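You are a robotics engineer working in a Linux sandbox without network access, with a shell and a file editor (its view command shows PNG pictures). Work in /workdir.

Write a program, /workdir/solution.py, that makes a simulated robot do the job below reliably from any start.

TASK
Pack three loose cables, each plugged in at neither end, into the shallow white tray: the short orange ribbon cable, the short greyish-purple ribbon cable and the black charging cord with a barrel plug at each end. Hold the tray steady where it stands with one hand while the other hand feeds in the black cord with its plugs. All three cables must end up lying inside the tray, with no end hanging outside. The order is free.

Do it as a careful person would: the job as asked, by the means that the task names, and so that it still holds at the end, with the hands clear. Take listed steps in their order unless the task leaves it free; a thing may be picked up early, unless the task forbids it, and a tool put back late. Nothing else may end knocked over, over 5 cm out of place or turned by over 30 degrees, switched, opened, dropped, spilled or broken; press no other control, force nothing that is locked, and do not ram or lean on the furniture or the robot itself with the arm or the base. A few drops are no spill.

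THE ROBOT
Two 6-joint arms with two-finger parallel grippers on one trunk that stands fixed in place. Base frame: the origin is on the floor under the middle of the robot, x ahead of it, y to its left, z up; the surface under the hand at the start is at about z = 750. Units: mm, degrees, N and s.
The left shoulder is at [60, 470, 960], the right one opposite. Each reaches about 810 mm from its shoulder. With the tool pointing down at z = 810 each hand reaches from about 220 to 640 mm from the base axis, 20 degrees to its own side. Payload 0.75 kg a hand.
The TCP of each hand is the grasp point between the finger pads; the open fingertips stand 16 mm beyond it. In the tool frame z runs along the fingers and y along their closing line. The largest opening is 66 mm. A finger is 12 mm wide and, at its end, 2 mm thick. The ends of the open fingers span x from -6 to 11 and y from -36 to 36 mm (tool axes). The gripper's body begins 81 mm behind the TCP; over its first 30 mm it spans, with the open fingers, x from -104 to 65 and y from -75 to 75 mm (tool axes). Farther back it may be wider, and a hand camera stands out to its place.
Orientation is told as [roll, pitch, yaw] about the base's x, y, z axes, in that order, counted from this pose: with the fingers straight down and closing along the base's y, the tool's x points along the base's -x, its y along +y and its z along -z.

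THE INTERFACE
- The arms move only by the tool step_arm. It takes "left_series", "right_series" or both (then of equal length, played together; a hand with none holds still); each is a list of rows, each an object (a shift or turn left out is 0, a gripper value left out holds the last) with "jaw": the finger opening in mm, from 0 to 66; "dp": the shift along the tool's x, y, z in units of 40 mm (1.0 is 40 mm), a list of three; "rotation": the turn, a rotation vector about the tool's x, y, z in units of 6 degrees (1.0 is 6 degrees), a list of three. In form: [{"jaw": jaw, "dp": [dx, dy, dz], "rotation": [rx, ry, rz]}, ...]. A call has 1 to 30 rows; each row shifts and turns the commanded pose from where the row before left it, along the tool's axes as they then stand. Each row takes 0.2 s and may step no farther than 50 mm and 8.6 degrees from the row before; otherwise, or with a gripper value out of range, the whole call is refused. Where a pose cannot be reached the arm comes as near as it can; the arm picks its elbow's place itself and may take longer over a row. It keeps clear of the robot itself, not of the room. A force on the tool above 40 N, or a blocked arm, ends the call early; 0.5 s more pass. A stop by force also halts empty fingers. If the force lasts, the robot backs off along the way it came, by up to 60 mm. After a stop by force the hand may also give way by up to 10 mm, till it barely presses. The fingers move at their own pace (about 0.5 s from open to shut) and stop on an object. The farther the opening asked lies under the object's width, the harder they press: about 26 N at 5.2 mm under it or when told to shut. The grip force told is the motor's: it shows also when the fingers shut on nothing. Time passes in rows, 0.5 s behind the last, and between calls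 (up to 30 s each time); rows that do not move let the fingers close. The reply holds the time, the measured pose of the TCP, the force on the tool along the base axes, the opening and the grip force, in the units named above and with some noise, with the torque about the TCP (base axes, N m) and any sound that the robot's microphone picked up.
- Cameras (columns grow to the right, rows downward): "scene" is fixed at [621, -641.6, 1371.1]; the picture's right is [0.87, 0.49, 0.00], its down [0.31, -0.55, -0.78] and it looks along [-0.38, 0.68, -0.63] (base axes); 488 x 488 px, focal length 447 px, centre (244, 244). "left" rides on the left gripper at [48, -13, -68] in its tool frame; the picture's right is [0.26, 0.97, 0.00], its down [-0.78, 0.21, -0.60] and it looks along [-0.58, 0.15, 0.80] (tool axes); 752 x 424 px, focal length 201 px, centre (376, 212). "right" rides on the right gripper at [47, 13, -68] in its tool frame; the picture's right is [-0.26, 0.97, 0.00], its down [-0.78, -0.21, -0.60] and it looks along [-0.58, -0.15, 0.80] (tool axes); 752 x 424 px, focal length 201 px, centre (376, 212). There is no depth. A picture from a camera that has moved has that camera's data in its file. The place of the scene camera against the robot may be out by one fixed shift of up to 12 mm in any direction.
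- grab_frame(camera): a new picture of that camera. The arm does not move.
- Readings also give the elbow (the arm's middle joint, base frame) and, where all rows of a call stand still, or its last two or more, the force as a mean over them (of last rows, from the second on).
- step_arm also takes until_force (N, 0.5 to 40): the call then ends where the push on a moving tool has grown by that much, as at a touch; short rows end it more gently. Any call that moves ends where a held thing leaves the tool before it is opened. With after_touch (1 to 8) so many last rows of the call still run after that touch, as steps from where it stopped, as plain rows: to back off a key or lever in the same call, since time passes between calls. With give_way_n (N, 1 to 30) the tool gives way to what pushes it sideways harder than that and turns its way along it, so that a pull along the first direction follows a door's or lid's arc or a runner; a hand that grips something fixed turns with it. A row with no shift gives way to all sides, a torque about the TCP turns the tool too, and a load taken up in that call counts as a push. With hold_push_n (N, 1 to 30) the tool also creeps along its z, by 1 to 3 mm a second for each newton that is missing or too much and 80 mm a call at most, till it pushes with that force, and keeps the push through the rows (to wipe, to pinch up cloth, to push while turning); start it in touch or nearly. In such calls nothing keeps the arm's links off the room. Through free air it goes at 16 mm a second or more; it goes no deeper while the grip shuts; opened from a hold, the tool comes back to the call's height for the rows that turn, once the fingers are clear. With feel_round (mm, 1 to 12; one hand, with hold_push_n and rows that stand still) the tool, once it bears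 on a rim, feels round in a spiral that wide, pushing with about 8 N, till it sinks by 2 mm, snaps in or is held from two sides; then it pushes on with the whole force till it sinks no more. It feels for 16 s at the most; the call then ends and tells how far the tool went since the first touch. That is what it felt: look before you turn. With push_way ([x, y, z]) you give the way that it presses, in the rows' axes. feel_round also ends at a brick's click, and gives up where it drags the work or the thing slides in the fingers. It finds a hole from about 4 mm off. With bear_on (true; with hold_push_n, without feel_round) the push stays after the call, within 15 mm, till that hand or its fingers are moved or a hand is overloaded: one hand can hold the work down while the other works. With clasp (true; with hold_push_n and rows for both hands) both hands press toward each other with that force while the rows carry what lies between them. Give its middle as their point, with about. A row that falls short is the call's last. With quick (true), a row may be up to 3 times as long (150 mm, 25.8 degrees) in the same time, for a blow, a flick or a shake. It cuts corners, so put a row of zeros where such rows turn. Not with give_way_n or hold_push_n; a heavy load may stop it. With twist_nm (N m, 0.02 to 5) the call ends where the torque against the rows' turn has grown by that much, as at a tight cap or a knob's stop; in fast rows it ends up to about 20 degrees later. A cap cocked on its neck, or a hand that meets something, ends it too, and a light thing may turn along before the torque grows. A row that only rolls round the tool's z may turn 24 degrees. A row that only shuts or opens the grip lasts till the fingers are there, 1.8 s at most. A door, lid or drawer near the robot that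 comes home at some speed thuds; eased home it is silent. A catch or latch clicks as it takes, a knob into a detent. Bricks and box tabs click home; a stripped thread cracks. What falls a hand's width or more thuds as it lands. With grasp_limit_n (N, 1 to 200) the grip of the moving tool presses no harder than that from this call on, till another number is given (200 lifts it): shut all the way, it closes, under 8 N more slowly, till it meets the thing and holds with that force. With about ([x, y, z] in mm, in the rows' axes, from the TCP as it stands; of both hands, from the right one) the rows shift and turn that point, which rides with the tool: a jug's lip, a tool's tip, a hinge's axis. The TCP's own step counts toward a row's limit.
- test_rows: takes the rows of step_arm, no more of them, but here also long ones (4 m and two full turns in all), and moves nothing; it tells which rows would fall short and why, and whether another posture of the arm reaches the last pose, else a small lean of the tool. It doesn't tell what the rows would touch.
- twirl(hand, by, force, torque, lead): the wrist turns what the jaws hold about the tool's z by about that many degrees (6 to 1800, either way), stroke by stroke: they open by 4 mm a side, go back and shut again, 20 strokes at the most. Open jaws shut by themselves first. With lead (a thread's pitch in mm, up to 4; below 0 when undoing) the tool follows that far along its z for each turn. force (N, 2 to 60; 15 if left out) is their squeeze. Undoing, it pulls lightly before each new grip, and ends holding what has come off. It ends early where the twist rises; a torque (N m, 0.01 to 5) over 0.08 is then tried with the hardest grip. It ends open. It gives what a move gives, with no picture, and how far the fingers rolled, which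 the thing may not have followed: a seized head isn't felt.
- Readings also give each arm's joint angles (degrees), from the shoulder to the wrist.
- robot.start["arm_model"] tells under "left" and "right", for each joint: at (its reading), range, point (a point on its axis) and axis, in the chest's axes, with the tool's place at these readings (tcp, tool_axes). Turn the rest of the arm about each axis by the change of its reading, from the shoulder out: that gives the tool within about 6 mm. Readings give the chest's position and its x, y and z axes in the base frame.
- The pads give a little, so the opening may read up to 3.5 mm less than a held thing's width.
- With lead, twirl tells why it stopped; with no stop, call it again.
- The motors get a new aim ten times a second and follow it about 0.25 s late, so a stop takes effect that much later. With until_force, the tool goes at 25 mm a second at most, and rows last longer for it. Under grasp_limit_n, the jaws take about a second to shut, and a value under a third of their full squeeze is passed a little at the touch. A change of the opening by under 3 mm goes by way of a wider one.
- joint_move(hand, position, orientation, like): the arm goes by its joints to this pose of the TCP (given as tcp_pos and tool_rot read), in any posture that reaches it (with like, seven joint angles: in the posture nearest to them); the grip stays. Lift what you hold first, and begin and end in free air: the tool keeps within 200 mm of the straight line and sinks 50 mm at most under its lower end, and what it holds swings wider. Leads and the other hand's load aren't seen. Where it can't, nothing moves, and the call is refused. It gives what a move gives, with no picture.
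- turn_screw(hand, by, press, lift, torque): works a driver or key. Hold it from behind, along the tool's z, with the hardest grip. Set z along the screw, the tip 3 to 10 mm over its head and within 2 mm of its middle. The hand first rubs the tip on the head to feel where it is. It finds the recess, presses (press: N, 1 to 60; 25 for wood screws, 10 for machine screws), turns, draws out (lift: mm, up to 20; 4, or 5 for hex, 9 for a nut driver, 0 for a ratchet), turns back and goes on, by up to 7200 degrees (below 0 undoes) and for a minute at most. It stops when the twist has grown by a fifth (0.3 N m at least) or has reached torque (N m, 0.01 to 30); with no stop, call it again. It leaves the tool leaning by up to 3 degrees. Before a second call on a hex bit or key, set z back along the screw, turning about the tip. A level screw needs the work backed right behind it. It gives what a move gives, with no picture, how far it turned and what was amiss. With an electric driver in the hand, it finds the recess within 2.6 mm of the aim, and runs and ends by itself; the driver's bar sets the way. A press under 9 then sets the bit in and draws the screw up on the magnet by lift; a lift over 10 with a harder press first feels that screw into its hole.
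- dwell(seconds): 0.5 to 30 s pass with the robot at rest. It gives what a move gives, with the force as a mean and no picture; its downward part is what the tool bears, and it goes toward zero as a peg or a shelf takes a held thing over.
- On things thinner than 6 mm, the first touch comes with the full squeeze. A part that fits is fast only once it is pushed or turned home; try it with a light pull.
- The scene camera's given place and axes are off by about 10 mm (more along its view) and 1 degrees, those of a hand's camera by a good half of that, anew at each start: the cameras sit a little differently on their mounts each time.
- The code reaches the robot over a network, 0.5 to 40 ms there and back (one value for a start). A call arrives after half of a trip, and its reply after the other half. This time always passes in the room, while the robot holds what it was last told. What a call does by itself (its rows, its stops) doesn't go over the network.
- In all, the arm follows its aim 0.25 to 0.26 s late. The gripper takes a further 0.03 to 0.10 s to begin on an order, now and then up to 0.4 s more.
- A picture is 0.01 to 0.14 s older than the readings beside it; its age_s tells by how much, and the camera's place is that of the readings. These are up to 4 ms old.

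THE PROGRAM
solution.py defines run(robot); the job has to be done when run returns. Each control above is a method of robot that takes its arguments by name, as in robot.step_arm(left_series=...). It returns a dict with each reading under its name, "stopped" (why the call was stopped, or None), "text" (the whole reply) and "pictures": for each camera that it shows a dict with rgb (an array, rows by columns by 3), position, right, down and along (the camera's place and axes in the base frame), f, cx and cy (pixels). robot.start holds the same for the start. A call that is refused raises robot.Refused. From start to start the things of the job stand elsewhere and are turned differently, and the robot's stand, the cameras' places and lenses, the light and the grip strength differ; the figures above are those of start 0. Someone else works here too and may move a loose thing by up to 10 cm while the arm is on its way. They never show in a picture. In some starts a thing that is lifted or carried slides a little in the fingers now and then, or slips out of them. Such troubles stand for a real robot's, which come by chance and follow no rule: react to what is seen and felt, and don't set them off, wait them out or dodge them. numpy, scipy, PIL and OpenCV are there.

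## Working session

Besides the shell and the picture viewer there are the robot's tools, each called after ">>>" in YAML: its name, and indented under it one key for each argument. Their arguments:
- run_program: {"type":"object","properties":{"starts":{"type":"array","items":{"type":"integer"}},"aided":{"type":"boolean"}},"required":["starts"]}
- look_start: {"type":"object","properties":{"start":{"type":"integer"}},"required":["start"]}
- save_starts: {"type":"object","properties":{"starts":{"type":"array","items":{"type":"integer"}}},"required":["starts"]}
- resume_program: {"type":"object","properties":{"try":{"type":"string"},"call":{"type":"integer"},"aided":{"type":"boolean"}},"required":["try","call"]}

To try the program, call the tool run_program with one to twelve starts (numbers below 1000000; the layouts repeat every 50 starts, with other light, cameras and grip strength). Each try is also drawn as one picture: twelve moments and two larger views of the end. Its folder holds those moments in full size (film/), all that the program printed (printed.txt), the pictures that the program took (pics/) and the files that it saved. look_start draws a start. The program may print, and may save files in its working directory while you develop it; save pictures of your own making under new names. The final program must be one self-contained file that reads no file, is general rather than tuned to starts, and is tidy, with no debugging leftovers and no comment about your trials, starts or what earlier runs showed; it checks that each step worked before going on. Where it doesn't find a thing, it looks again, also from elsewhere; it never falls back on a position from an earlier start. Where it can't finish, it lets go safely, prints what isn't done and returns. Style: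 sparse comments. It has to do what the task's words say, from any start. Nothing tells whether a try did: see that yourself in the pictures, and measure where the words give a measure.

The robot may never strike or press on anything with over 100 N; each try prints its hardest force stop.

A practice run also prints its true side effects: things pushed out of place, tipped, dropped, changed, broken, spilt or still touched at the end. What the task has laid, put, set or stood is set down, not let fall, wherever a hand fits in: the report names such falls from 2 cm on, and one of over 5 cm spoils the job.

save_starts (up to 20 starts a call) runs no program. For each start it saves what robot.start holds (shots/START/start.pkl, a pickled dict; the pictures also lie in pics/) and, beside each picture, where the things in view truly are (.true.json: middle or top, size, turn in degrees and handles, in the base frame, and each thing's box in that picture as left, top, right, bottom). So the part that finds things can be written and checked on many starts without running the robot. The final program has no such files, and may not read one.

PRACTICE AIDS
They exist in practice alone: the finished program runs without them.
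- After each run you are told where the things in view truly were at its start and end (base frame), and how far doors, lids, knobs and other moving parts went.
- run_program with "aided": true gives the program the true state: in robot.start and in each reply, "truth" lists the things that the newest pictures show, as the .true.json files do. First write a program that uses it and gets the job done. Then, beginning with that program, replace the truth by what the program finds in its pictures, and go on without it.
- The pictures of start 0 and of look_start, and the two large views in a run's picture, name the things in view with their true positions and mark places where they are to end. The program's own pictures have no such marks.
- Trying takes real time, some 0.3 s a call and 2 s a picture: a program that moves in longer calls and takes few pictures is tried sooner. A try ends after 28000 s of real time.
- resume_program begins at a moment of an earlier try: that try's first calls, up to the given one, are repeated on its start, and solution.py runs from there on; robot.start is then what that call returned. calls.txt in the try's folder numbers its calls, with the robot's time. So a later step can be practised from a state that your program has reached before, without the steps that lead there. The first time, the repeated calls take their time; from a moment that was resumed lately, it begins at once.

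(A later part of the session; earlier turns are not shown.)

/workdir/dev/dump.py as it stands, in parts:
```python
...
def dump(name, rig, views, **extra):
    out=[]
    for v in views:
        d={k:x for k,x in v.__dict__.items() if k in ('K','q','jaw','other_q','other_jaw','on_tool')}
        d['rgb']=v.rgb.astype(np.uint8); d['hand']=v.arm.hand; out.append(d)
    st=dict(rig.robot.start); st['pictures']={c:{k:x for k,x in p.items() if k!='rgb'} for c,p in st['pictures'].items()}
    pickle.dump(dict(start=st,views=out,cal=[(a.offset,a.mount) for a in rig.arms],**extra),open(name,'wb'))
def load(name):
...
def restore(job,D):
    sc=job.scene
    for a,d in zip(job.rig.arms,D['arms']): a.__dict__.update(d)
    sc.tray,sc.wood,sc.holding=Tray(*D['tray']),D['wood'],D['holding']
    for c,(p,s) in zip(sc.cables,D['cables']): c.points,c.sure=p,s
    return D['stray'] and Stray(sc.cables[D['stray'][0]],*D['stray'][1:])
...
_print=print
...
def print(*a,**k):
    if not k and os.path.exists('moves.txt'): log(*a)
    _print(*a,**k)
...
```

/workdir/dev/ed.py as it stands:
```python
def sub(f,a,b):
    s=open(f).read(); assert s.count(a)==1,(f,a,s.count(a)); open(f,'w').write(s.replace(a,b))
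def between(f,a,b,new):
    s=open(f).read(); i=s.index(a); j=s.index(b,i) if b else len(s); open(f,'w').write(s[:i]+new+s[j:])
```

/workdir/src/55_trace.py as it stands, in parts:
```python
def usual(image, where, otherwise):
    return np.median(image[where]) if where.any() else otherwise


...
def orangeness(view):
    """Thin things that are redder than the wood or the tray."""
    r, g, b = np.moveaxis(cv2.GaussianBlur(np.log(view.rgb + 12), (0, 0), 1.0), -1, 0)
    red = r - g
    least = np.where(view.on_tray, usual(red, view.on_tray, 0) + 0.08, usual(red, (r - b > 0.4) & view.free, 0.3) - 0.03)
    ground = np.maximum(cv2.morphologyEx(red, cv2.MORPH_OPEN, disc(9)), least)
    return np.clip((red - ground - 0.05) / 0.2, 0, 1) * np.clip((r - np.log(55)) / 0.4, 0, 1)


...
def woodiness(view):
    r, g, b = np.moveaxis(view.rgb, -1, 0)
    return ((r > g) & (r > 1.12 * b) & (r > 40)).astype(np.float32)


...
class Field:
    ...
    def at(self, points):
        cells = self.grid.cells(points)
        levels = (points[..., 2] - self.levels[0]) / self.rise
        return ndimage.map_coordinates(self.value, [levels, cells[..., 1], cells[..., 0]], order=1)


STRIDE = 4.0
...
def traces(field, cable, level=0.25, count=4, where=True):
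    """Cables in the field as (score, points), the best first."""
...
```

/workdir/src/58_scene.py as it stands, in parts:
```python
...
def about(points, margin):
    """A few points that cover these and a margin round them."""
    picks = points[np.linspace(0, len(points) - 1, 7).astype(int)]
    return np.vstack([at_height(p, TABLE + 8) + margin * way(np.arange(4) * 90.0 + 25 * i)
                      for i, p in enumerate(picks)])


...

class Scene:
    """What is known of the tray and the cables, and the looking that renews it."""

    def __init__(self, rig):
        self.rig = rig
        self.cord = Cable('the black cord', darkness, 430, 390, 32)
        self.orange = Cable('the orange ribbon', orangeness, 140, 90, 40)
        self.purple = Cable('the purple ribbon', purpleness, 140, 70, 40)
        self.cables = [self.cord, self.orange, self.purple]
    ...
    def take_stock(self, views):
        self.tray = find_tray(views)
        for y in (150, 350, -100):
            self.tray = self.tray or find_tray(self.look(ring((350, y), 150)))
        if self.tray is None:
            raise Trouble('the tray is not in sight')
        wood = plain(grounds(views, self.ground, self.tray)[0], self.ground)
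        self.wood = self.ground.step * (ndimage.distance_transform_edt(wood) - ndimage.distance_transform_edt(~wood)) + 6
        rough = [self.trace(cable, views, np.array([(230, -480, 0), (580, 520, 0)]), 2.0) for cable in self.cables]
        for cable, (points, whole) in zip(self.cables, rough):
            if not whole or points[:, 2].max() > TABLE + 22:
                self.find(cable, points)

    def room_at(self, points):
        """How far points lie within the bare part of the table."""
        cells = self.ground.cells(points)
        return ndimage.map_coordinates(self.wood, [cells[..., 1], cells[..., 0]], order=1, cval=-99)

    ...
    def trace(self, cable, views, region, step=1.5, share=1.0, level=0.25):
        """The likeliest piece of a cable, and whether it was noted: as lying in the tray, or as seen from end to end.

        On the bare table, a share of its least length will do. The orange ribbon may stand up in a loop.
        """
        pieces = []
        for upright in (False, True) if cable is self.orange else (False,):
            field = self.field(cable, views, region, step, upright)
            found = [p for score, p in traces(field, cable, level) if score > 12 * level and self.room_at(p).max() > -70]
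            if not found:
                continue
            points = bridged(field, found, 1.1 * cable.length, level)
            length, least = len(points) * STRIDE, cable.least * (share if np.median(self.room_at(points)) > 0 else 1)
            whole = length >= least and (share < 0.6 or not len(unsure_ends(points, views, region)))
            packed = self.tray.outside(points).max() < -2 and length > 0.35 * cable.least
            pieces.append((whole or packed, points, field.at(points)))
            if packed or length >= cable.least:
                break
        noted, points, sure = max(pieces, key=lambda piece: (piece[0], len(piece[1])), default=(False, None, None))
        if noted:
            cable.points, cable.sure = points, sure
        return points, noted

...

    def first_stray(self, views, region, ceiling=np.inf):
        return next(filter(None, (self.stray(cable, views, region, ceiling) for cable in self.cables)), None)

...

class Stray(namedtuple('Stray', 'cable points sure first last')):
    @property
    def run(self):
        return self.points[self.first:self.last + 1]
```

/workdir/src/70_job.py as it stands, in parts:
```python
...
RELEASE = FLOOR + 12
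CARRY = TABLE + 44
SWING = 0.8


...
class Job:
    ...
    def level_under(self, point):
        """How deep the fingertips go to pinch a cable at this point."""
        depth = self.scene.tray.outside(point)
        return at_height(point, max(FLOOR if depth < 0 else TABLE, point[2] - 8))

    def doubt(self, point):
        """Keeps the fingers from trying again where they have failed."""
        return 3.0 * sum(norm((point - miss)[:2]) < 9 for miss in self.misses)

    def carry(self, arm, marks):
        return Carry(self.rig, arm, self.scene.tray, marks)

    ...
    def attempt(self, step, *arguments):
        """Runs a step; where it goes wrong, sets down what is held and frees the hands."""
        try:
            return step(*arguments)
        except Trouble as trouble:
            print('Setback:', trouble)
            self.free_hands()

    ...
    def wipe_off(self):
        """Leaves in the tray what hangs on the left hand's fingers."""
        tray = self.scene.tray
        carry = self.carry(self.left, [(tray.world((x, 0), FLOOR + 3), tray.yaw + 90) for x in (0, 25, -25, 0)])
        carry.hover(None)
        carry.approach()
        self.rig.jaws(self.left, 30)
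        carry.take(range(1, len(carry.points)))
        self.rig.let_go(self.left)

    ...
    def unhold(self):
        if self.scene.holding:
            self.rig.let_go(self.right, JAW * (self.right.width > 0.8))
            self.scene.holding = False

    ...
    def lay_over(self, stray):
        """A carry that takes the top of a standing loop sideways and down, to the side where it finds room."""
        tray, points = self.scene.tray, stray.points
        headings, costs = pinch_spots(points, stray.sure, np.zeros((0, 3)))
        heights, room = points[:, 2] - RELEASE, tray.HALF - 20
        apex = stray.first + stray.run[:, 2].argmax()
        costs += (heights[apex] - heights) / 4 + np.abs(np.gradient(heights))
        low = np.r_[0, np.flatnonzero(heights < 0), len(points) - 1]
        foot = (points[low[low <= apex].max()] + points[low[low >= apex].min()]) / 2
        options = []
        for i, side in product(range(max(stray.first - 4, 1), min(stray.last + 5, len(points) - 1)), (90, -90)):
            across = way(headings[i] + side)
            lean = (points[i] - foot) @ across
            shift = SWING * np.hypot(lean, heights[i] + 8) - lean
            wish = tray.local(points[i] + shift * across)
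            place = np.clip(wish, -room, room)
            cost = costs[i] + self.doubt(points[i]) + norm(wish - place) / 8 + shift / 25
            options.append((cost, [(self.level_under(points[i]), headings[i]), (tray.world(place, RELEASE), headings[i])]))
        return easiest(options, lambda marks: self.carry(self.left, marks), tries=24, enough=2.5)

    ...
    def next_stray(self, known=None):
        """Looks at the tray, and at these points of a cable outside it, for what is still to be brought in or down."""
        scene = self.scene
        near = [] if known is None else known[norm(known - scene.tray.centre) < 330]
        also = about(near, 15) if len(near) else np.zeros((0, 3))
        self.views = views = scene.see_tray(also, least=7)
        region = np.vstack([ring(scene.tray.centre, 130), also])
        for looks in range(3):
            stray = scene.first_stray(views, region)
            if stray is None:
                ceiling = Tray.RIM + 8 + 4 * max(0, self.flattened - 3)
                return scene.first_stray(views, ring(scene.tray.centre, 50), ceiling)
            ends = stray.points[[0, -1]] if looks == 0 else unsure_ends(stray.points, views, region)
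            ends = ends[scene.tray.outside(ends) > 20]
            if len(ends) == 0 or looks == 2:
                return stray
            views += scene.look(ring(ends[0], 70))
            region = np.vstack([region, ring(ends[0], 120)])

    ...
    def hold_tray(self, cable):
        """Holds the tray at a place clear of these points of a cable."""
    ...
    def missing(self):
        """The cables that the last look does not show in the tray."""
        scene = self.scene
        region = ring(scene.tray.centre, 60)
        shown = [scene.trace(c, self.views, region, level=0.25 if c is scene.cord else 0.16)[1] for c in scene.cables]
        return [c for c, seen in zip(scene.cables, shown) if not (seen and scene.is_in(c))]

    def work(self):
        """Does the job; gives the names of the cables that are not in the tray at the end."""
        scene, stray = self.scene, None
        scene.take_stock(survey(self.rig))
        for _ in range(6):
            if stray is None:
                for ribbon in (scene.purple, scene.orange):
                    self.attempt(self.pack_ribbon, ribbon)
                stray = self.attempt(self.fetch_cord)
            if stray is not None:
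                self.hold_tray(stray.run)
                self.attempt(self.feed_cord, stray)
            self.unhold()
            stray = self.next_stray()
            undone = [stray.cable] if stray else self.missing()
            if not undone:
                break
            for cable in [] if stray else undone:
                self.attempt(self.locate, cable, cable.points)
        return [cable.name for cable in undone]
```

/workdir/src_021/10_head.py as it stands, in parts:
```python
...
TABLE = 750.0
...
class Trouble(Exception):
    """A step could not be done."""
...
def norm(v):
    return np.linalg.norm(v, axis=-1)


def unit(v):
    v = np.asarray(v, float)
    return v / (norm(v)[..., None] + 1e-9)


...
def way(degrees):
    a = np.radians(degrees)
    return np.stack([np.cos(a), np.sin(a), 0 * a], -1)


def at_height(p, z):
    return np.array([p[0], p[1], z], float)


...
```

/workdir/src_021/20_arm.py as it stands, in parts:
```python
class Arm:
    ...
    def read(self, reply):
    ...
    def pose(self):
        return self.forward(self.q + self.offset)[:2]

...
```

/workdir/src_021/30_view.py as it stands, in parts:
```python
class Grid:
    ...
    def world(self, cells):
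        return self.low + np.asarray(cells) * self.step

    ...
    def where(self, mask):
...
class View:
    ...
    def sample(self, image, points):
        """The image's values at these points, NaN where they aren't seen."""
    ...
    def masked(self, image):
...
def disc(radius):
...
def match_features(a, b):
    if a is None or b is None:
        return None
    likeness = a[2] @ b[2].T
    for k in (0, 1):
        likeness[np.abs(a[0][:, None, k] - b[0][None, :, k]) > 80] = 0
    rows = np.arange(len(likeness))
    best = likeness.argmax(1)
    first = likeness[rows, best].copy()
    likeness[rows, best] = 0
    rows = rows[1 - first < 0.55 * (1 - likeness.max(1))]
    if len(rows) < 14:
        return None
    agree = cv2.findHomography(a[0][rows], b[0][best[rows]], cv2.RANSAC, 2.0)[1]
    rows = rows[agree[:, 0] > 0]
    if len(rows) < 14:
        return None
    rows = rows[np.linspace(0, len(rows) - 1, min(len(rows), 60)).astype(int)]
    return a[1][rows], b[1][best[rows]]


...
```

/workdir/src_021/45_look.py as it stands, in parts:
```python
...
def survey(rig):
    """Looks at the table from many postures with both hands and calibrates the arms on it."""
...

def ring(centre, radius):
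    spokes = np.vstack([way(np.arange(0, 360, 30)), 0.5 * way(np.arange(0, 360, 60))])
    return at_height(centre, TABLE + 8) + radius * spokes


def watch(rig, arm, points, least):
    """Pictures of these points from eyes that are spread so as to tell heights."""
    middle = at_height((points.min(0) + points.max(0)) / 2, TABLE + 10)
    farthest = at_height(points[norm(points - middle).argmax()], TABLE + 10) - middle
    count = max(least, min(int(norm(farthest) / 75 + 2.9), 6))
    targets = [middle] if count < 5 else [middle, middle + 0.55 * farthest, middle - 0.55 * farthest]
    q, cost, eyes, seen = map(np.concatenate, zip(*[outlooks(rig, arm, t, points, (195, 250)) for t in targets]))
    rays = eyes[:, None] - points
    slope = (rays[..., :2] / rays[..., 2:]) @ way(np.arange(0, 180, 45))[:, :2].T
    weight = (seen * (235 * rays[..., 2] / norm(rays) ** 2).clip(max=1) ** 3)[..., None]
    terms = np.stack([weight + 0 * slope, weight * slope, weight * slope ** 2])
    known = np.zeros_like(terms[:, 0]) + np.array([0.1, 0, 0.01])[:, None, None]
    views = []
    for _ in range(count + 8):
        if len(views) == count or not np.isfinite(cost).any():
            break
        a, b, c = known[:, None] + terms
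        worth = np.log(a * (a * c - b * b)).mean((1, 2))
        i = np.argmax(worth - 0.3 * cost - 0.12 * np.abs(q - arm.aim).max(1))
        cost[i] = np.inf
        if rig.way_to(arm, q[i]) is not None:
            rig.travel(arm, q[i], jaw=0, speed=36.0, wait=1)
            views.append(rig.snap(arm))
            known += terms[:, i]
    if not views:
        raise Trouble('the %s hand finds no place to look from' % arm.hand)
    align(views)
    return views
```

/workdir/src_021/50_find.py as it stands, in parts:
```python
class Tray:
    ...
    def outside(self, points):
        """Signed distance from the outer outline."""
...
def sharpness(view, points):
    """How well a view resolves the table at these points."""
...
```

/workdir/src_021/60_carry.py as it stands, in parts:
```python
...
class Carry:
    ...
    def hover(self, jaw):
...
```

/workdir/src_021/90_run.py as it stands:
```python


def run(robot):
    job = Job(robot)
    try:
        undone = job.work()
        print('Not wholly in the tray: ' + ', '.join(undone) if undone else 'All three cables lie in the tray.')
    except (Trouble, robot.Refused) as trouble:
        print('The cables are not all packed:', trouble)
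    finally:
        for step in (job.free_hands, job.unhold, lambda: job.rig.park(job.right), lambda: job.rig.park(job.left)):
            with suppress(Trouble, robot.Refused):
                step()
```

```bash
cd /workdir; cat > /tmp/e.py <<'E'
exec(open('dev/ed.py').read())
sub('src/45_look.py','''            known += terms[:, i]
''','''            known += terms[:, i]
            cost += 2 * np.maximum(0, 1 - norm(unit(eyes - middle) - unit(eyes[i] - middle)) / 0.3)
''')
sub('src/45_look.py','''def ring(centre, radius):
    spokes = np.vstack([way(np.arange(0, 360, 30)), 0.5 * way(np.arange(0, 360, 60))])
    return at_height(centre, TABLE + 8) + radius * spokes''','''def ring(centre, radius, height=8):
    spokes = np.vstack([way(np.arange(0, 360, 30)), 0.5 * way(np.arange(0, 360, 60))])
    return at_height(centre, TABLE + height) + radius * spokes''')
sub('src/70_job.py','''        also = about(near, 15) if len(near) else np.zeros((0, 3))
''','''        also = about(near, 15) if len(near) else ring(scene.tray.centre, 55, 45)
''')
between('src/58_scene.py','    def first_stray','class Stray','''    def stray(self, views, region):
        """The longest run of a cable that is outside the tray or on its rim."""
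        for cable in self.cables:
            field, strays = self.field(cable, views, region), []
            for _, points in traces(field, cable, count=5, where=field.depth > -3):
                depth, sure = self.tray.outside(points), field.at(points)
                loose = len(points) * STRIDE > 0.3 * cable.length and np.median(self.room_at(points)) > 5
                if depth.min() <= 2 or loose:
                    strays += [((sure[run] - 0.33).clip(0).sum(), Stray(cable, points, sure, run[0], run[-1]))
                               for run in runs_of(depth > -3)]
            score, stray = max(strays, key=lambda s: s[0], default=(0, None))
            if score > 0.9:
                return stray
        return None

    def standing_loop(self, views, ceiling):
        """The longest run of a cable that stands above the ceiling."""
        for cable in self.cables:
            field, loops = self.field(cable, views, ring(self.tray.centre, 50), upright=True), []
            for _, points in traces(field, cable, count=5, where=(field.levels > ceiling)[:, None, None]):
                sure = field.at(points)
                beyond_doubt = is_beyond_doubt(cable, views, points)
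                loops += [(beyond_doubt[run].sum() - 0.3 * len(run), Stray(cable, points, sure, run[0], run[-1]))
                          for run in runs_of(points[:, 2] > ceiling)]
            score, loop = max(loops, key=lambda s: s[0], default=(0, None))
            if score > 3:
                return loop
        return None


''')
sub('src/58_scene.py','''class Scene:''','''def is_beyond_doubt(cable, views, points):
    """Which points show the cable in every view of them, those being three or more and well apart."""
    values = np.array([v.sample(v.masked(cv2.dilate(cable.kind(v), disc(2))), points) for v in views])
    seen = np.isfinite(values) & np.array([sharpness(v, points) > 0.3 for v in views])
    rays = unit(np.array([v.eye - points for v in views]))
    spread = (norm(rays[:, None] - rays) * (seen[:, None] & seen)).max((0, 1))
    return (seen.sum(0) >= 3) & (spread > 0.5) & (np.where(seen, values, 1).min(0) > 0.3)


def runs_of(marks):
    labels, count = ndimage.label(ndimage.binary_closing(np.pad(marks, 2), [1, 1, 1])[2:-2])
    return [np.flatnonzero(labels == k + 1) for k in range(count)]


class Scene:''')
sub('src/70_job.py','''            stray = scene.first_stray(views, region)
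            if stray is None:
                ceiling = Tray.RIM + 8 + 4 * max(0, self.flattened - 3)
                return scene.first_stray(views, ring(scene.tray.centre, 50), ceiling)
''','''            stray = scene.stray(views, region)
            if stray is None:
                return scene.standing_loop(views, Tray.RIM + 8 + 4 * max(0, self.flattened - 3))
''')
E
python3 /tmp/e.py; cat > dev/t_gh.py <<'E'
import sys,glob,time
exec(''.join(open(f).read() for f in sorted(glob.glob('/workdir/src/*.py')))+open('/workdir/dev/dump.py').read())
for a in sys.argv[1:]:
    r,s,k=a.split(':'); rig,V,D=load('runs/%s_start%s/v%s.pkl'%(r,s,k)); sc=Scene(rig); sc.tray=Tray(*D['tray']); sc.wood=np.full(sc.ground.size[::-1],50.0)
    out=[]
    for cable in sc.cables:
        field=sc.field(cable,V,ring(sc.tray.centre,50),upright=True); L=[]
        for _,P in traces(field,cable,count=5,where=(field.levels>778)[:,None,None]):
            b=is_beyond_doubt(cable,V,P)
            L+=[(round(b[r].sum()-0.3*len(r),1),'%d/%d h%d'%(b[r].sum(),len(r),P[r,2].max()-750)) for r in runs_of(P[:,2]>778)]
        out.append(cable.name[4]+' %s %s'%max(L,default=(0,'')))
    _print(a,' | '.join(out),flush=True)
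E
(python3 dev/t_gh.py 022:11:{18,19,20,21,22,23,24,25,26,27,28,29} 022:18:{10,11,12,13,14} 022:17:{16,17,18,19,20} > /tmp/a.txt &
python3 dev/t_gh.py 022:11:{16,17} 021:11:{11,12} 021:26:{09,10} 022:20:{14,15,16,17,18,19,20,21,22,23} 021:20:{18,19,20,21,22} > /tmp/b.txt; wait); cat /tmp/a.txt; echo; cat /tmp/b.txt
```

```text
022:11:18 b 3.9 6/7 h40 | o -0.6 0/2 h55 | p 1.8 3/4 h34
022:11:19 b 0.4 1/2 h55 | o -2.1 0/7 h34 | p 1.2 3/6 h40
022:11:20 b 0.1 4/13 h61 | o -4.2 0/14 h61 | p -0.6 0/2 h64
022:11:21 b 0.4 1/2 h61 | o 1.4 2/2 h67 | p 0.4 1/2 h55
022:11:22 b -0.1 2/7 h43 | o 1.3 7/19 h43 | p 1.4 2/2 h58
022:11:23 b 0.5 2/5 h34 | o -0.6 0/2 h55 | p 0.4 1/2 h61
022:11:24 b -0.6 0/2 h61 | o 0.6 3/8 h40 | p -0.6 0/2 h28
022:11:25 b 1.8 6/14 h64 | o -0.6 0/2 h64 | p 0.4 4/12 h52
022:11:26 b 4.2 6/6 h43 | o -2.4 0/8 h42 | p 3.1 7/13 h37
022:11:27 b -0.6 0/2 h58 | o -2.7 0/9 h37 | p 0.4 1/2 h28
022:11:28 b -0.6 0/2 h52 | o -3.9 0/13 h58 | p 1.5 3/5 h34
022:11:29 b -0.6 0/2 h55 | o -0.6 0/2 h55 | p 0.4 1/2 h28
022:18:10 b 10.1 17/23 h50 | o -0.6 0/2 h28 | p 0.4 1/2 h28
022:18:11 b 13.4 20/22 h46 | o -1.5 0/5 h40 | p -1.5 0/5 h34
022:18:12 b 9.1 13/13 h43 | o -0.6 0/2 h28 | p -1.7 1/9 h37
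022:18:13 b 6.8 11/14 h37 | o -0.6 0/2 h28 | p -0.8 1/6 h43
022:18:14 b 9.8 14/14 h38 | o -3.0 0/10 h43 | p -1.5 0/5 h37
022:17:16 b -0.6 0/2 h58 | o -1.8 0/6 h37 | p -0.1 2/7 h43
022:17:17 b -0.9 3/13 h46 | o -0.6 0/2 h64 | p -0.6 0/2 h55
022:17:18 b 7.7 11/11 h35 | o -0.6 0/2 h28 | p -0.6 0/2 h67
022:17:19 b 2.8 4/4 h30 | o -0.6 0/2 h28 | p -0.9 0/3 h46
022:17:20 b 6.3 9/9 h31 | o -0.9 0/3 h31 | p -0.6 0/2 h58

022:11:16 b 7.7 11/11 h31 | o -0.6 0/2 h61 | p 1.6 4/8 h37
022:11:17 b 7.7 11/11 h31 | o 1.4 2/2 h28 | p 5.7 9/11 h55
021:11:11 b 17.8 28/34 h62 | o -0.9 0/3 h31 | p 0.7 4/11 h46
021:11:12 b 21.8 32/34 h61 | o -1.5 0/5 h37 | p 3.2 5/6 h34
021:26:09 b 9.8 14/14 h46 | o -0.6 0/2 h28 | p 0.4 1/2 h37
021:26:10 b 13.3 19/19 h46 | o 0.4 1/2 h28 | p -0.7 2/9 h46
022:20:14 b 7.5 12/15 h38 | o -0.6 0/2 h28 | p 0 
022:20:15 b 2.8 4/4 h28 | o -0.6 0/2 h28 | p 0 
022:20:16 b 3.5 5/5 h32 | o -0.3 0/1 h28 | p 0 
022:20:17 b 3.2 5/6 h30 | o 1.4 2/2 h28 | p 0 
022:20:18 b 14.5 22/25 h40 | o 1.4 2/2 h28 | p 0.4 1/2 h37
022:20:19 b 9.5 14/15 h38 | o -0.6 0/2 h58 | p 1.1 2/3 h31
022:20:20 b 7.1 11/13 h46 | o 0.4 1/2 h28 | p -0.6 0/2 h64
022:20:21 b 7.7 11/11 h40 | o -0.6 0/2 h28 | p 0 
022:20:22 b 3.2 5/6 h31 | o -0.6 0/2 h55 | p 0.4 1/2 h28
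022:20:23 b 4.9 7/7 h31 | o -1.8 0/6 h31 | p 0 
021:20:18 b 17.6 26/28 h46 | o 0.4 1/2 h28 | p -0.6 0/2 h46
021:20:19 b 15.4 22/22 h35 | o 1.4 2/2 h28 | p -0.6 0/2 h28
021:20:20 b 16.8 24/24 h31 | o -0.9 0/3 h31 | p -0.6 0/2 h49
021:20:21 b 20.3 29/29 h40 | o 1.4 2/2 h28 | p 0 
021:20:22 b 21.0 30/30 h40 | o -0.6 0/2 h28 | p 0 
```

```bash
cd /workdir; cat > /tmp/e.py <<'E'
exec(open('dev/ed.py').read())
sub('src/58_scene.py','''        """The longest run of a cable that stands above the ceiling."""
        for cable in self.cables:''','''        """The longest run of the cord or of the springy orange ribbon that stands above the ceiling."""
        for cable in (self.cord, self.orange):''')
sub('src/58_scene.py','if score > 3:','if score > 5:')
sub('src/70_job.py','SWING = 0.8\n','')
sub('src/70_job.py','SWING * ','0.8 * ')
sub('src/70_job.py','''            options.append((cost, [(self.level_under(points[i]), headings[i]), (tray.world(place, RELEASE), headings[i])]))
''','''            options.append((cost, [(p, headings[i]) for p in (self.level_under(points[i]), tray.world(place, RELEASE))]))
''')
E
python3 /tmp/e.py; cat > dev/t_vw.py <<'E'
import sys,glob,time
exec(''.join(open(f).read() for f in sorted(glob.glob('/workdir/src/*.py')))+open('/workdir/dev/dump.py').read())
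align=lambda v: None
for f in sys.argv[1:]:
    D=pickle.load(open(f,'rb'))
    class R: start=D['start']
    job=Job(R); restore(job,D); rig=job.rig; c=job.scene.tray.centre
    def travel(arm,q,**k): arm.aim=q-arm.offset; arm.q=arm.aim
    def snap(arm):
        p,Rm=arm.pose(); eye=p+Rm@arm.camera[0]; ax=Rm@arm.camera[1]; P=ring(c,45,45); cc=(P-eye)@ax
        d=eye-c; return '%.2f %.2f z%d in%.1f'%(d[0]/d[2],d[1]/d[2],d[2],(np.abs(cc[:,1])<1.05*cc[:,2]).mean())
    rig.travel,rig.snap=travel,snap
    _print(f[5:],watch(rig,rig.left,np.vstack([ring(c,100),ring(c,55,45)]),7))
E
python3 dev/t_vw.py $(for d in runs/022*; do ls -t $d/stage*feed.pkl | head -2; done)
```

```text
022_start11/stage_619_feed.pkl ['-0.36 0.44 z165 in1.0', '0.40 0.19 z186 in1.0', '0.12 -0.10 z253 in1.0', '-0.71 -0.09 z209 in1.0', '0.56 0.82 z165 in1.0', '-0.09 0.70 z165 in1.0', '0.06 0.21 z200 in1.0']
022_start11/stage_585_feed.pkl ['0.25 0.36 z186 in1.0', '-0.51 0.00 z186 in1.0', '0.73 0.71 z165 in1.0', '0.21 0.05 z200 in1.0', '-0.26 0.85 z165 in1.0', '-0.25 0.42 z165 in1.0', '-0.07 -0.03 z200 in1.0']
022_start17/stage_378_feed.pkl ['0.28 0.59 z165 in1.0', '-0.42 -0.25 z165 in1.0', '0.65 -0.27 z166 in1.0', '-0.69 0.19 z186 in1.0', '0.41 0.25 z166 in1.0', '0.15 -0.16 z200 in0.9', '-0.44 0.55 z186 in1.0']
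022_start17/stage_351_feed.pkl ['-0.42 -0.25 z165 in1.0', '0.56 0.49 z165 in1.0', '-0.62 0.40 z186 in1.0', '0.61 -0.40 z187 in1.0', '0.70 0.09 z166 in1.0', '0.02 -0.18 z200 in1.0', '-0.70 -0.08 z165 in1.0']
022_start18/stage_227_feed.pkl ['-0.01 0.49 z165 in1.0', '0.36 -0.44 z166 in1.0', '-0.70 -0.08 z165 in1.0', '0.56 0.43 z166 in0.9', '0.14 0.04 z187 in1.0', '-0.65 0.28 z165 in1.0', '-0.37 0.44 z165 in1.0']
022_start18/stage_199_feed.pkl ['-0.01 0.49 z165 in1.0', '0.36 -0.44 z166 in1.0', '-0.70 -0.08 z165 in1.0', '0.56 0.43 z166 in0.9', '0.14 0.04 z187 in1.0', '-0.65 0.28 z165 in1.0', '-0.37 0.44 z165 in1.0']
022_start20/stage_548_feed.pkl ['0.44 0.36 z166 in1.0', '-0.44 0.04 z186 in1.0', '0.35 -0.19 z200 in1.0', '-0.09 0.70 z165 in0.8', '-0.01 -0.08 z200 in1.0', '-0.82 0.56 z165 in1.0', '-0.13 0.23 z205 in1.0']
022_start20/stage_519_feed.pkl ['0.44 0.36 z166 in1.0', '-0.44 0.04 z186 in1.0', '0.35 -0.19 z200 in1.0', '-0.09 0.70 z165 in0.8', '-0.01 -0.08 z200 in1.0', '-0.82 0.56 z165 in1.0', '-0.13 0.23 z205 in1.0']
```

```bash
cd /workdir; cat > /tmp/e.py <<'E'
exec(open('dev/ed.py').read())
sub('src/45_look.py',"known = np.zeros_like(terms[:, 0]) + np.array([0.1, 0, 0.01])[:, None, None]","known = np.ones(terms.shape[2:]) * np.array([0.1, 0, 0.01])[:, None, None]")
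sub('src/30_view.py','''    agree = cv2.findHomography(a[0][rows], b[0][best[rows]], cv2.RANSAC, 2.0)[1]
    rows = rows[agree[:, 0] > 0]
    if len(rows) < 14:
        return None
''','''    mapping, agree = cv2.findHomography(a[0][rows], b[0][best[rows]], cv2.RANSAC, 2.0)
    if mapping is None or agree.sum() < 14:
        return None
    rows = rows[agree[:, 0] > 0]
''')
sub('src/70_job.py','''        carry.hover(None)
''','''        if np.isinf(carry.cost):
            raise Trouble('there is no way to wipe the fingers off')
        carry.hover(None)
''')
between('src/70_job.py','    def work(self):',None,'''    def make_round(self, stray):
        """Feeds in a known stray, or else takes up each cable in turn; gives the next stray and the cables left."""
        scene = self.scene
        if stray is None:
            for ribbon in (scene.purple, scene.orange):
                self.attempt(self.pack_ribbon, ribbon)
            stray = self.attempt(self.fetch_cord)
        if stray is not None:
            self.hold_tray(stray.run)
            self.attempt(self.feed_cord, stray)
        self.unhold()
        stray = self.next_stray()
        if stray is not None:
            return stray, [stray.cable]
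        undone = self.missing()
        for cable in undone:
            self.attempt(self.locate, cable, cable.points)
        return None, undone

    def work(self):
        """Does the job; gives the names of the cables that don't lie in the tray at the end."""
        views = survey(self.rig)
        try:
            self.scene.take_stock(views)
        except Trouble as trouble:
            print('Setback:', trouble)
            self.scene.take_stock(views)
        stray, undone = None, self.scene.cables
        for _ in range(7):
            stray, undone = self.attempt(self.make_round, stray) or (None, undone)
            if not undone:
                break
        return [cable.name for cable in undone]
''')
sub('src/90_run.py',"'Not wholly in the tray: '","'Not wholly lying in the tray: '")
E
python3 /tmp/e.py; cat src/*.py > /tmp/final.py; awk 'length>120{print FILENAME":"FNR": "length}' src/*.py; python3 -m pyflakes /tmp/final.py 2>&1 | head; python3 - <<'E'
import re,ast
s=open('/tmp/final.py').read(); t=ast.parse(s)
for n in ast.walk(t):
    if isinstance(n,(ast.FunctionDef,ast.ClassDef)) and len(re.findall(r'\b%s\b'%n.name,s))<2: print('unused',n.name)
    if isinstance(n,ast.FunctionDef):
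        body=ast.unparse(ast.Module(n.body,[]))
        for a in n.args.args:
            if a.arg!='self' and not re.search(r'\b%s\b'%a.arg,body): print('arg',n.name,a.arg)
        for m in ast.walk(n):
            if isinstance(m,ast.Name) and isinstance(m.ctx,ast.Store) and m.id!='_' and len(re.findall(r'\b%s\b'%m.id,body))<2: print('var',n.name,m.id)
for a in set(re.findall(r'self\.(\w+)',s))|set(re.findall(r'^(\w+) = ',s,re.M))|set(re.findall(r'import (\w+)',s)):
    if len(re.findall(r'\b%s\b'%a,s))<2: print('attr',a)
E
```

```text
src/55_trace.py:23: 121
src/58_scene.py:77: 121
src/58_scene.py:116: 121
src/70_job.py:368: 121
python3.13: No module named pyflakes
var matness b
attr numpy
```

```bash
cd /workdir; cat > /tmp/e.py <<'E'
exec(open('dev/ed.py').read())
sub('src/55_trace.py','''    least = np.where(view.on_tray, usual(red, view.on_tray, 0) + 0.08, usual(red, (r - b > 0.4) & view.free, 0.3) - 0.03)
''','''    wood = usual(red, (r - b > 0.4) & view.free, 0.3)
    least = np.where(view.on_tray, usual(red, view.on_tray, 0) + 0.08, wood - 0.03)
''')
sub('src/55_trace.py','''    r, g, b = np.moveaxis(view.rgb, -1, 0)
    return ((g > 1.5 * r)''','''    r, g, _ = np.moveaxis(view.rgb, -1, 0)
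    return ((g > 1.5 * r)''')
sub('src/58_scene.py','''        self.wood = self.ground.step * (ndimage.distance_transform_edt(wood) - ndimage.distance_transform_edt(~wood)) + 6
''','''        inward, outward = ndimage.distance_transform_edt(wood), ndimage.distance_transform_edt(~wood)
        self.wood = self.ground.step * (inward - outward) + 6
''')
sub('src/58_scene.py','''            found = [p for score, p in traces(field, cable, level) if score > 12 * level and self.room_at(p).max() > -70]
''','''            found = [p for score, p in traces(field, cable, level)
                     if score > 12 * level and self.room_at(p).max() > -70]
''')
sub('src/70_job.py','''            cost = costs[i] + self.doubt(points[i]) + norm(wish - place) / 8 + shift / 25
            options.append((cost, [(p, headings[i]) for p in (self.level_under(points[i]), tray.world(place, RELEASE))]))
''','''            marks = [(self.level_under(points[i]), headings[i]), (tray.world(place, RELEASE), headings[i])]
            options.append((costs[i] + self.doubt(points[i]) + norm(wish - place) / 8 + shift / 25, marks))
''')
E
python3 /tmp/e.py; awk 'length>120{print FILENAME":"FNR": "length}' src/*.py; cat src/*.py > solution.py; python3 -c "import solution"; grep -n "open(\|pickle\|truth\|print(" solution.py; cp -r src src_023
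```

```text
1528:            print('Setback:', trouble)
1547:                print('Setback:', stuck)
1923:            print('Setback:', trouble)
1937:        print('Not wholly lying in the tray: ' + ', '.join(undone) if undone else 'All three cables lie in the tray.')
1939:        print('The cables are not all packed:', trouble)
```

>>> run_program:
  starts: [30,31,32,33,34]

```text
start 30: the program ran to its end; ended at 1023 s after 394 calls; force stops 0; side effects: none; picture: runs/023_start30/film.png
truly, at the start (base frame, mm): rainbow jumper ribbon middle [346.0, 34.0, 756.0]; cube tray middle [316.0, 226.0, 760.0], turned -83.0 degrees; purple jumper ribbon middle [369.0, 437.0, 754.0]; barrel plug middle [436.0, -80.0, 753.0], turned -99.0 degrees; barrel plug middle [220.0, -215.0, 753.0], turned 116.0 degrees; white jumper ribbon middle [498.0, 359.0, 771.0]; purple ribbon connector middle [353.0, 407.0, 754.0], turned -89.0 degrees; navy ribbon plug middle [503.0, 411.0, 768.0], turned -89.0 degrees; violet ribbon plug middle [510.0, 406.0, 768.0], turned -89.0 degrees; white ribbon plug middle [521.0, 409.0, 768.0], turned -89.0 degrees; purple ribbon plug middle [352.0, 463.0, 754.0], turned 180.0 degrees; grey jumper wire middle [564.0, 428.0, 792.0]; white ribbon connector middle [496.0, 284.0, 753.0], turned -85.0 degrees; short capacitor middle [542.0, 403.0, 768.0], turned -89.0 degrees; navy jumper ribbon middle [580.0, 409.0, 792.0]; medium capacitor middle [552.0, 411.0, 769.0], turned -89.0 degrees
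truly, at the end (base frame, mm): rainbow jumper ribbon middle [318.0, 242.0, 759.0]; cube tray middle [316.0, 227.0, 760.0], turned -83.0 degrees; purple jumper ribbon middle [328.0, 183.0, 758.0]; barrel plug middle [272.0, 204.0, 758.0], turned -100.0 degrees; barrel plug middle [318.0, 255.0, 758.0], turned -179.0 degrees; spare power lead middle [308.0, 243.0, 759.0]; white jumper ribbon middle [498.0, 359.0, 771.0]; rainbow ribbon plug middle [359.0, 236.0, 755.0], turned 83.0 degrees; navy ribbon plug middle [503.0, 411.0, 768.0], turned -89.0 degrees; violet ribbon plug middle [510.0, 406.0, 768.0], turned -89.0 degrees; rainbow ribbon connector middle [308.0, 226.0, 755.0], turned -172.0 degrees; white ribbon plug middle [521.0, 409.0, 768.0], turned -89.0 degrees; purple ribbon plug middle [334.0, 207.0, 758.0], turned 127.0 degrees; purple ribbon connector middle [299.0, 203.0, 759.0], turned -175.0 degrees; white ribbon connector middle [496.0, 284.0, 753.0], turned -85.0 degrees; short capacitor middle [542.0, 403.0, 768.0], turned -89.0 degrees
truly, parts that move: laptop lid turns from 0 (shut) to 130 (open) degrees: 106 at the start, 106 to 106 on the way, 106 at the end; laptop altgr key slides from 0 (shut) to 1 (open) mm: -0 at the start, -0 to -0 on the way, -0 at the end; laptop left key slides from 0 (shut) to 1 (open) mm: -0 at the start, -0 to -0 on the way, -0 at the end; laptop space key slides from 0 (shut) to 1 (open) mm: -0 at the start, -0 to -0 on the way, -0 at the end; laptop comma key slides from 0 (shut) to 1 (open) mm: -0 at the start, -0 to -0 on the way, -0 at the end; laptop dot key slides from 0 (shut) to 1 (open) mm: -0 at the start, -0 to -0 on the way, -0 at the end; laptop m key slides from 0 (shut) to 1 (open) mm: -0 at the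 start, -0 to -0 on the way, -0 at the end; laptop down key slides from 0 (shut) to 1 (open) mm: -0 at the start, -0 to -0 on the way, -0 at the end
All three cables lie in the tray.

start 31: the program ran to its end; ended at 909 s after 373 calls; force stops 0; side effects: none; picture: runs/023_start31/film.png
truly, at the start (base frame, mm): rainbow jumper ribbon middle [396.0, -66.0, 756.0]; cube tray middle [321.0, 187.0, 760.0], turned 18.0 degrees; purple jumper ribbon middle [419.0, 337.0, 754.0]; barrel plug middle [474.0, -46.0, 753.0], turned 78.0 degrees; barrel plug middle [444.0, -290.0, 753.0], turned 132.0 degrees; rainbow ribbon connector middle [410.0, -79.0, 751.0], turned -90.0 degrees; rainbow ribbon plug middle [410.0, -27.0, 751.0], turned 179.0 degrees; purple ribbon connector middle [403.0, 307.0, 754.0], turned -89.0 degrees; purple ribbon plug middle [402.0, 363.0, 754.0], turned 180.0 degrees; white jumper ribbon middle [548.0, 259.0, 771.0]; spare power lead middle [493.0, -220.0, 753.0]; white ribbon connector middle [546.0, 184.0, 753.0], turned -85.0 degrees; navy ribbon plug middle [553.0, 311.0, 768.0], turned -89.0 degrees; violet ribbon plug middle [560.0, 306.0, 768.0], turned -89.0 degrees; grey jumper wire middle [614.0, 328.0, 792.0]; mini screwdriver middle [610.0, -19.0, 756.0], turned -106.0 degrees
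truly, at the end (base frame, mm): rainbow jumper ribbon middle [351.0, 174.0, 759.0]; cube tray middle [316.0, 186.0, 760.0], turned 20.0 degrees; purple jumper ribbon middle [291.0, 165.0, 758.0]; barrel plug middle [329.0, 151.0, 758.0], turned -95.0 degrees; barrel plug middle [349.0, 179.0, 760.0], turned -60.0 degrees; spare power lead middle [328.0, 198.0, 762.0]; rainbow ribbon plug middle [321.0, 204.0, 755.0], turned 170.0 degrees; rainbow ribbon connector middle [370.0, 180.0, 755.0], turned -31.0 degrees; purple ribbon plug middle [269.0, 185.0, 758.0], turned -165.0 degrees; navy ribbon plug middle [553.0, 311.0, 768.0], turned -89.0 degrees; violet ribbon plug middle [560.0, 306.0, 768.0], turned -89.0 degrees; white jumper ribbon middle [548.0, 259.0, 771.0]; white ribbon plug middle [571.0, 309.0, 768.0], turned -89.0 degrees; purple ribbon connector middle [275.0, 134.0, 758.0], turned -86.0 degrees; load resistor middle [592.0, 311.0, 768.0], turned -89.0 degrees; short capacitor middle [592.0, 303.0, 768.0], turned -89.0 degrees
truly, parts that move: laptop down key slides from 0 (shut) to 1 (open) mm: -0 at the start, -0 to -0 on the way, -0 at the end; laptop right key slides from 0 (shut) to 1 (open) mm: -0 at the start, -0 to -0 on the way, -0 at the end; laptop left key slides from 0 (shut) to 1 (open) mm: -0 at the start, -0 to -0 on the way, -0 at the end; laptop space key slides from 0 (shut) to 1 (open) mm: -0 at the start, -0 to -0 on the way, -0 at the end; laptop lid turns from 0 (shut) to 130 (open) degrees: 106 at the start, 106 to 106 on the way, 106 at the end; laptop v key slides from 0 (shut) to 1 (open) mm: -0 at the start, -0 to -0 on the way, -0 at the end; laptop alt key slides from 0 (shut) to 1 (open) mm: -0 at the start, -0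 to -0 on the way, -0 at the end; laptop c key slides from 0 (shut) to 1 (open) mm: -0 at the start, -0 to -0 on the way, -0 at the end
All three cables lie in the tray.

start 32: the program ran to its end; ended at 814 s after 342 calls; force stops 0; side effects: none; picture: runs/023_start32/film.png
truly, at the start (base frame, mm): rainbow jumper ribbon middle [347.0, 32.0, 752.0]; cube tray middle [348.0, 235.0, 760.0], turned 21.0 degrees; purple jumper ribbon middle [369.0, 437.0, 754.0]; barrel plug middle [384.0, 27.0, 753.0], turned 53.0 degrees; barrel plug middle [261.0, -93.0, 753.0], turned 81.0 degrees; rainbow ribbon connector middle [360.0, 21.0, 753.0], turned -92.0 degrees; rainbow ribbon plug middle [360.0, 73.0, 751.0], turned -140.0 degrees; spare power lead middle [330.0, -124.0, 753.0]; mini screwdriver middle [560.0, 81.0, 756.0], turned -106.0 degrees; purple ribbon connector middle [353.0, 407.0, 754.0], turned -89.0 degrees; white jumper ribbon middle [498.0, 358.0, 771.0]; near silicone mat middle [568.0, 63.0, 752.0], turned -88.0 degrees; small blue cube middle [600.0, 61.0, 772.0], turned -113.0 degrees; white ribbon connector middle [496.0, 283.0, 753.0], turned -85.0 degrees; navy ribbon plug middle [503.0, 411.0, 768.0], turned -89.0 degrees; violet ribbon plug middle [510.0, 406.0, 768.0], turned -89.0 degrees
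truly, at the end (base frame, mm): rainbow jumper ribbon middle [317.0, 213.0, 756.0]; cube tray middle [349.0, 231.0, 760.0], turned 22.0 degrees; purple jumper ribbon middle [388.0, 215.0, 758.0]; barrel plug middle [365.0, 202.0, 758.0], turned -127.0 degrees; barrel plug middle [362.0, 248.0, 757.0], turned -15.0 degrees; spare power lead middle [361.0, 255.0, 760.0]; rainbow ribbon plug middle [336.0, 261.0, 755.0], turned 156.0 degrees; white jumper ribbon middle [498.0, 358.0, 771.0]; purple ribbon plug middle [394.0, 243.0, 758.0], turned 126.0 degrees; purple ribbon connector middle [362.0, 230.0, 761.0], turned -172.0 degrees; navy ribbon plug middle [503.0, 411.0, 768.0], turned -89.0 degrees; white ribbon plug middle [521.0, 409.0, 768.0], turned -89.0 degrees; white ribbon connector middle [496.0, 283.0, 753.0], turned -85.0 degrees; rainbow ribbon connector middle [327.0, 189.0, 757.0], turned -131.0 degrees; short capacitor middle [542.0, 403.0, 768.0], turned -89.0 degrees; grey jumper wire middle [564.0, 428.0, 792.0]
truly, parts that move: number pad send key slides from 0 (shut) to 1 (open) mm: -0 at the start, -0 to -0 on the way, -0 at the end; number pad three key slides from 0 (shut) to 1 (open) mm: -0 at the start, -0 to -0 on the way, -0 at the end; number pad six key slides from 0 (shut) to 1 (open) mm: -0 at the start, -0 to -0 on the way, -0 at the end; laptop space key slides from 0 (shut) to 1 (open) mm: -0 at the start, -0 to -0 on the way, -0 at the end; laptop alt key slides from 0 (shut) to 1 (open) mm: -0 at the start, -0 to -0 on the way, -0 at the end; laptop fn key slides from 0 (shut) to 1 (open) mm: -0 at the start, -0 to -0 on the way, -0 at the end; laptop ctrl key slides from 0 (shut) to 1 (open) mm: -0 at the start, -0 to -0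 on the way, -0 at the end; laptop x key slides from 0 (shut) to 1 (open) mm: -0 at the start, -0 to -0 on the way, -0 at the end
Setback: the fingers have missed their grip
All three cables lie in the tray.

start 33: the program ran to its end; ended at 730 s after 301 calls; force stops 0; side effects: none; picture: runs/023_start33/film.png
truly, at the start (base frame, mm): rainbow jumper ribbon middle [346.0, 34.0, 756.0]; cube tray middle [306.0, 218.0, 760.0], turned 95.0 degrees; purple jumper ribbon middle [369.0, 437.0, 754.0]; barrel plug middle [444.0, -52.0, 753.0], turned -162.0 degrees; barrel plug middle [255.0, -100.0, 753.0], turned -121.0 degrees; spare power lead middle [396.0, -4.0, 754.0]; rainbow ribbon connector middle [360.0, 21.0, 751.0], turned -91.0 degrees; rainbow ribbon plug middle [360.0, 73.0, 751.0], turned 179.0 degrees; mini screwdriver middle [560.0, 81.0, 756.0], turned -106.0 degrees; near silicone mat middle [568.0, 63.0, 752.0], turned -88.0 degrees; small blue cube middle [600.0, 61.0, 772.0], turned -113.0 degrees; white ribbon connector middle [496.0, 283.0, 753.0], turned -85.0 degrees; purple ribbon connector middle [353.0, 407.0, 754.0], turned -89.0 degrees; white jumper ribbon middle [498.0, 358.0, 771.0]; navy ribbon plug middle [503.0, 411.0, 768.0], turned -89.0 degrees; violet ribbon plug middle [510.0, 406.0, 768.0], turned -89.0 degrees
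truly, at the end (base frame, mm): rainbow jumper ribbon middle [319.0, 244.0, 759.0]; cube tray middle [302.0, 220.0, 760.0], turned 97.0 degrees; purple jumper ribbon middle [305.0, 183.0, 757.0]; barrel plug middle [355.0, 180.0, 758.0], turned -72.0 degrees; barrel plug middle [302.0, 214.0, 757.0], turned 130.0 degrees; rainbow ribbon plug middle [286.0, 269.0, 756.0], turned -124.0 degrees; rainbow ribbon connector middle [336.0, 253.0, 755.0], turned -20.0 degrees; white jumper ribbon middle [498.0, 358.0, 771.0]; navy ribbon plug middle [503.0, 411.0, 768.0], turned -89.0 degrees; spare power lead middle [311.0, 219.0, 761.0]; white ribbon plug middle [521.0, 409.0, 768.0], turned -89.0 degrees; purple ribbon plug middle [290.0, 208.0, 758.0], turned 176.0 degrees; white ribbon connector middle [496.0, 283.0, 753.0], turned -85.0 degrees; short capacitor middle [542.0, 403.0, 768.0], turned -89.0 degrees; grey jumper wire middle [564.0, 428.0, 792.0]; wired breadboard middle [541.0, 388.0, 756.0], turned -89.0 degrees
truly, parts that move: number pad send key slides from 0 (shut) to 1 (open) mm: -0 at the start, -0 to -0 on the way, -0 at the end; laptop space key slides from 0 (shut) to 1 (open) mm: -0 at the start, -0 to -0 on the way, -0 at the end; laptop altgr key slides from 0 (shut) to 1 (open) mm: -0 at the start, -0 to -0 on the way, -0 at the end; laptop left key slides from 0 (shut) to 1 (open) mm: -0 at the start, -0 to -0 on the way, -0 at the end; laptop down key slides from 0 (shut) to 1 (open) mm: -0 at the start, -0 to -0 on the way, -0 at the end; laptop right key slides from 0 (shut) to 1 (open) mm: -0 at the start, -0 to -0 on the way, -0 at the end; laptop up key slides from 0 (shut) to 1 (open) mm: -0 at the start, -0 to -0 on the way, -0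 at the end; number pad zero key slides from 0 (shut) to 1 (open) mm: -0 at the start, -0 to -0 on the way, -0 at the end
All three cables lie in the tray.

start 34: the program ran to its end; ended at 1239 s after 519 calls; force stops 0; side effects: none; picture: runs/023_start34/film.png
truly, at the start (base frame, mm): rainbow jumper ribbon middle [358.0, -7.0, 755.0]; cube tray middle [344.0, 148.0, 760.0], turned -97.0 degrees; purple jumper ribbon middle [369.0, 387.0, 754.0]; barrel plug middle [457.0, -171.0, 753.0], turned -157.0 degrees; barrel plug middle [352.0, -287.0, 753.0], turned -53.0 degrees; rainbow ribbon plug middle [360.0, 23.0, 752.0], turned 0.0 degrees; rainbow ribbon connector middle [360.0, -29.0, 752.0], turned -91.0 degrees; purple ribbon connector middle [353.0, 357.0, 754.0], turned -89.0 degrees; white ribbon connector middle [496.0, 234.0, 753.0], turned -85.0 degrees; white jumper ribbon middle [498.0, 309.0, 771.0]; spare power lead middle [435.0, -212.0, 753.0]; purple ribbon plug middle [352.0, 413.0, 754.0], turned 180.0 degrees; navy ribbon plug middle [503.0, 361.0, 768.0], turned -89.0 degrees; short capacitor middle [542.0, 353.0, 768.0], turned -89.0 degrees; wired breadboard middle [541.0, 338.0, 756.0], turned -89.0 degrees; medium capacitor middle [552.0, 361.0, 769.0], turned -89.0 degrees
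truly, at the end (base frame, mm): rainbow jumper ribbon middle [312.0, 128.0, 759.0]; cube tray middle [338.0, 148.0, 760.0], turned -96.0 degrees; purple jumper ribbon middle [369.0, 193.0, 758.0]; barrel plug middle [324.0, 138.0, 765.0], turned -96.0 degrees; barrel plug middle [344.0, 150.0, 758.0], turned 28.0 degrees; navy ribbon plug middle [506.0, 360.0, 768.0], turned -87.0 degrees; white jumper ribbon middle [498.0, 309.0, 771.0]; violet ribbon plug middle [513.0, 355.0, 768.0], turned -87.0 degrees; purple ribbon plug middle [350.0, 211.0, 758.0], turned -171.0 degrees; white ribbon plug middle [524.0, 358.0, 768.0], turned -87.0 degrees; purple ribbon connector middle [342.0, 175.0, 759.0], turned -107.0 degrees; spare power lead middle [345.0, 171.0, 765.0]; short capacitor middle [545.0, 353.0, 768.0], turned -87.0 degrees; grey jumper wire middle [565.0, 379.0, 792.0]; medium capacitor middle [555.0, 361.0, 769.0], turned -87.0 degrees; white ribbon connector middle [490.0, 234.0, 753.0], turned -91.0 degrees
truly, parts that move: number pad delete key slides from 0 (shut) to 1 (open) mm: -0 at the start, -0 to -0 on the way, -0 at the end; laptop space key slides from 0 (shut) to 1 (open) mm: -0 at the start, -0 to -0 on the way, -0 at the end; laptop alt key slides from 0 (shut) to 1 (open) mm: -0 at the start, -0 to -0 on the way, -0 at the end; laptop c key slides from 0 (shut) to 1 (open) mm: -0 at the start, -0 to -0 on the way, -0 at the end; laptop fn key slides from 0 (shut) to 1 (open) mm: -0 at the start, -0 to -0 on the way, -0 at the end; laptop x key slides from 0 (shut) to 1 (open) mm: -0 at the start, -0 to -0 on the way, -0 at the end; laptop z key slides from 0 (shut) to 1 (open) mm: -0 at the start, -0 to -0 on the way, -0 at the end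; laptop left key slides from 0 (shut) to 1 (open) mm: -0 at the start, -0 to -0 on the way, -0 at the end
Setback: the fingers have missed their grip
Setback: the fingers have missed their grip
Setback: the fingers have missed their grip
Setback: the fingers have missed their grip
All three cables lie in the tray.
```

```bash
cd /workdir; ls runs/023_start34/pics | tail -8; ls runs/023_start34/pics | wc -l; cat runs/023_start34/pics/$(ls runs/023_start34/pics | grep json | tail -1); echo; head -5 runs/023_start34/calls.txt | cut -c1-200; ls runs/023_start34 runs/023_start34/film
```

```text
566_left.json
566_left.png
568_left.json
568_left.png
570_left.json
570_left.png
572_left.json
572_left.png
324
{"position": [362.4, 290.2, 913.7], "right": [-0.9975, -0.0245, -0.0669], "down": [-0.0191, 0.9966, -0.0804], "along": [0.0686, -0.0789, -0.9945], "f": 201.1, "cx": 376.0, "cy": 212.0, "age_s": 0.046}
1 2.4 s step_arm
2 5.4 s step_arm
3 5.4 s grab_frame
4 5.4 s grab_frame
5 7.8 s step_arm
runs/023_start34:
calls.txt
film
film.png
pics
printed.txt
solution.py

runs/023_start34/film:
00_0s.png
01_37s.png
02_102s.png
03_137s.png
04_191s.png
05_267s.png
06_388s.png
07_554s.png
08_774s.png
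09_907s.png
10_1062s.png
11_1239s.png
```

```bash
cd /workdir; cat > dev/fin.py <<'E'
import sys,glob,json,cv2,numpy as np
# args: run:start:x:y ... ; last N pictures cropped round the tray
rows=[]
for a in sys.argv[1:]:
    r,s,x,y=a.split(':')[:4]; fs=sorted(glob.glob('runs/%s_start%s/pics/*_left.json'%(r,s))+glob.glob('runs/%s_start%s/pics/*_right.json'%(r,s)))
    if len(a.split(':'))>4: fs=[f for f in fs if int(f.split('/')[-1].split('_')[0])<=int(a.split(':')[4])]
    row=[]
    for f in fs[-7:]:
        j=json.load(open(f)); im=cv2.imread(f[:-4]+'png'); A=np.array([j['right'],j['down'],j['along']])
        c=A@(np.array([float(x),float(y),765])-j['position']); u=c[:2]/c[2]*j['f']+[376,212]; rr=105*j['f']/c[2]
        M=np.array([[140/rr,0,140-u[0]*140/rr],[0,140/rr,140-u[1]*140/rr]])
        t=cv2.warpAffine(im,M,(280,280),flags=cv2.INTER_CUBIC); cv2.putText(t,s+' '+f.split('/')[-1][:3],(2,12),0,0.45,(0,255,255),1); row.append(t)
    rows.append(np.hstack(row))
cv2.imwrite('v/s.png',np.vstack(rows))
E
python3 dev/fin.py 023:30:316:227 023:31:316:186 023:32:349:231 023:33:302:220 023:34:338:148
```

```text
(no output)
```

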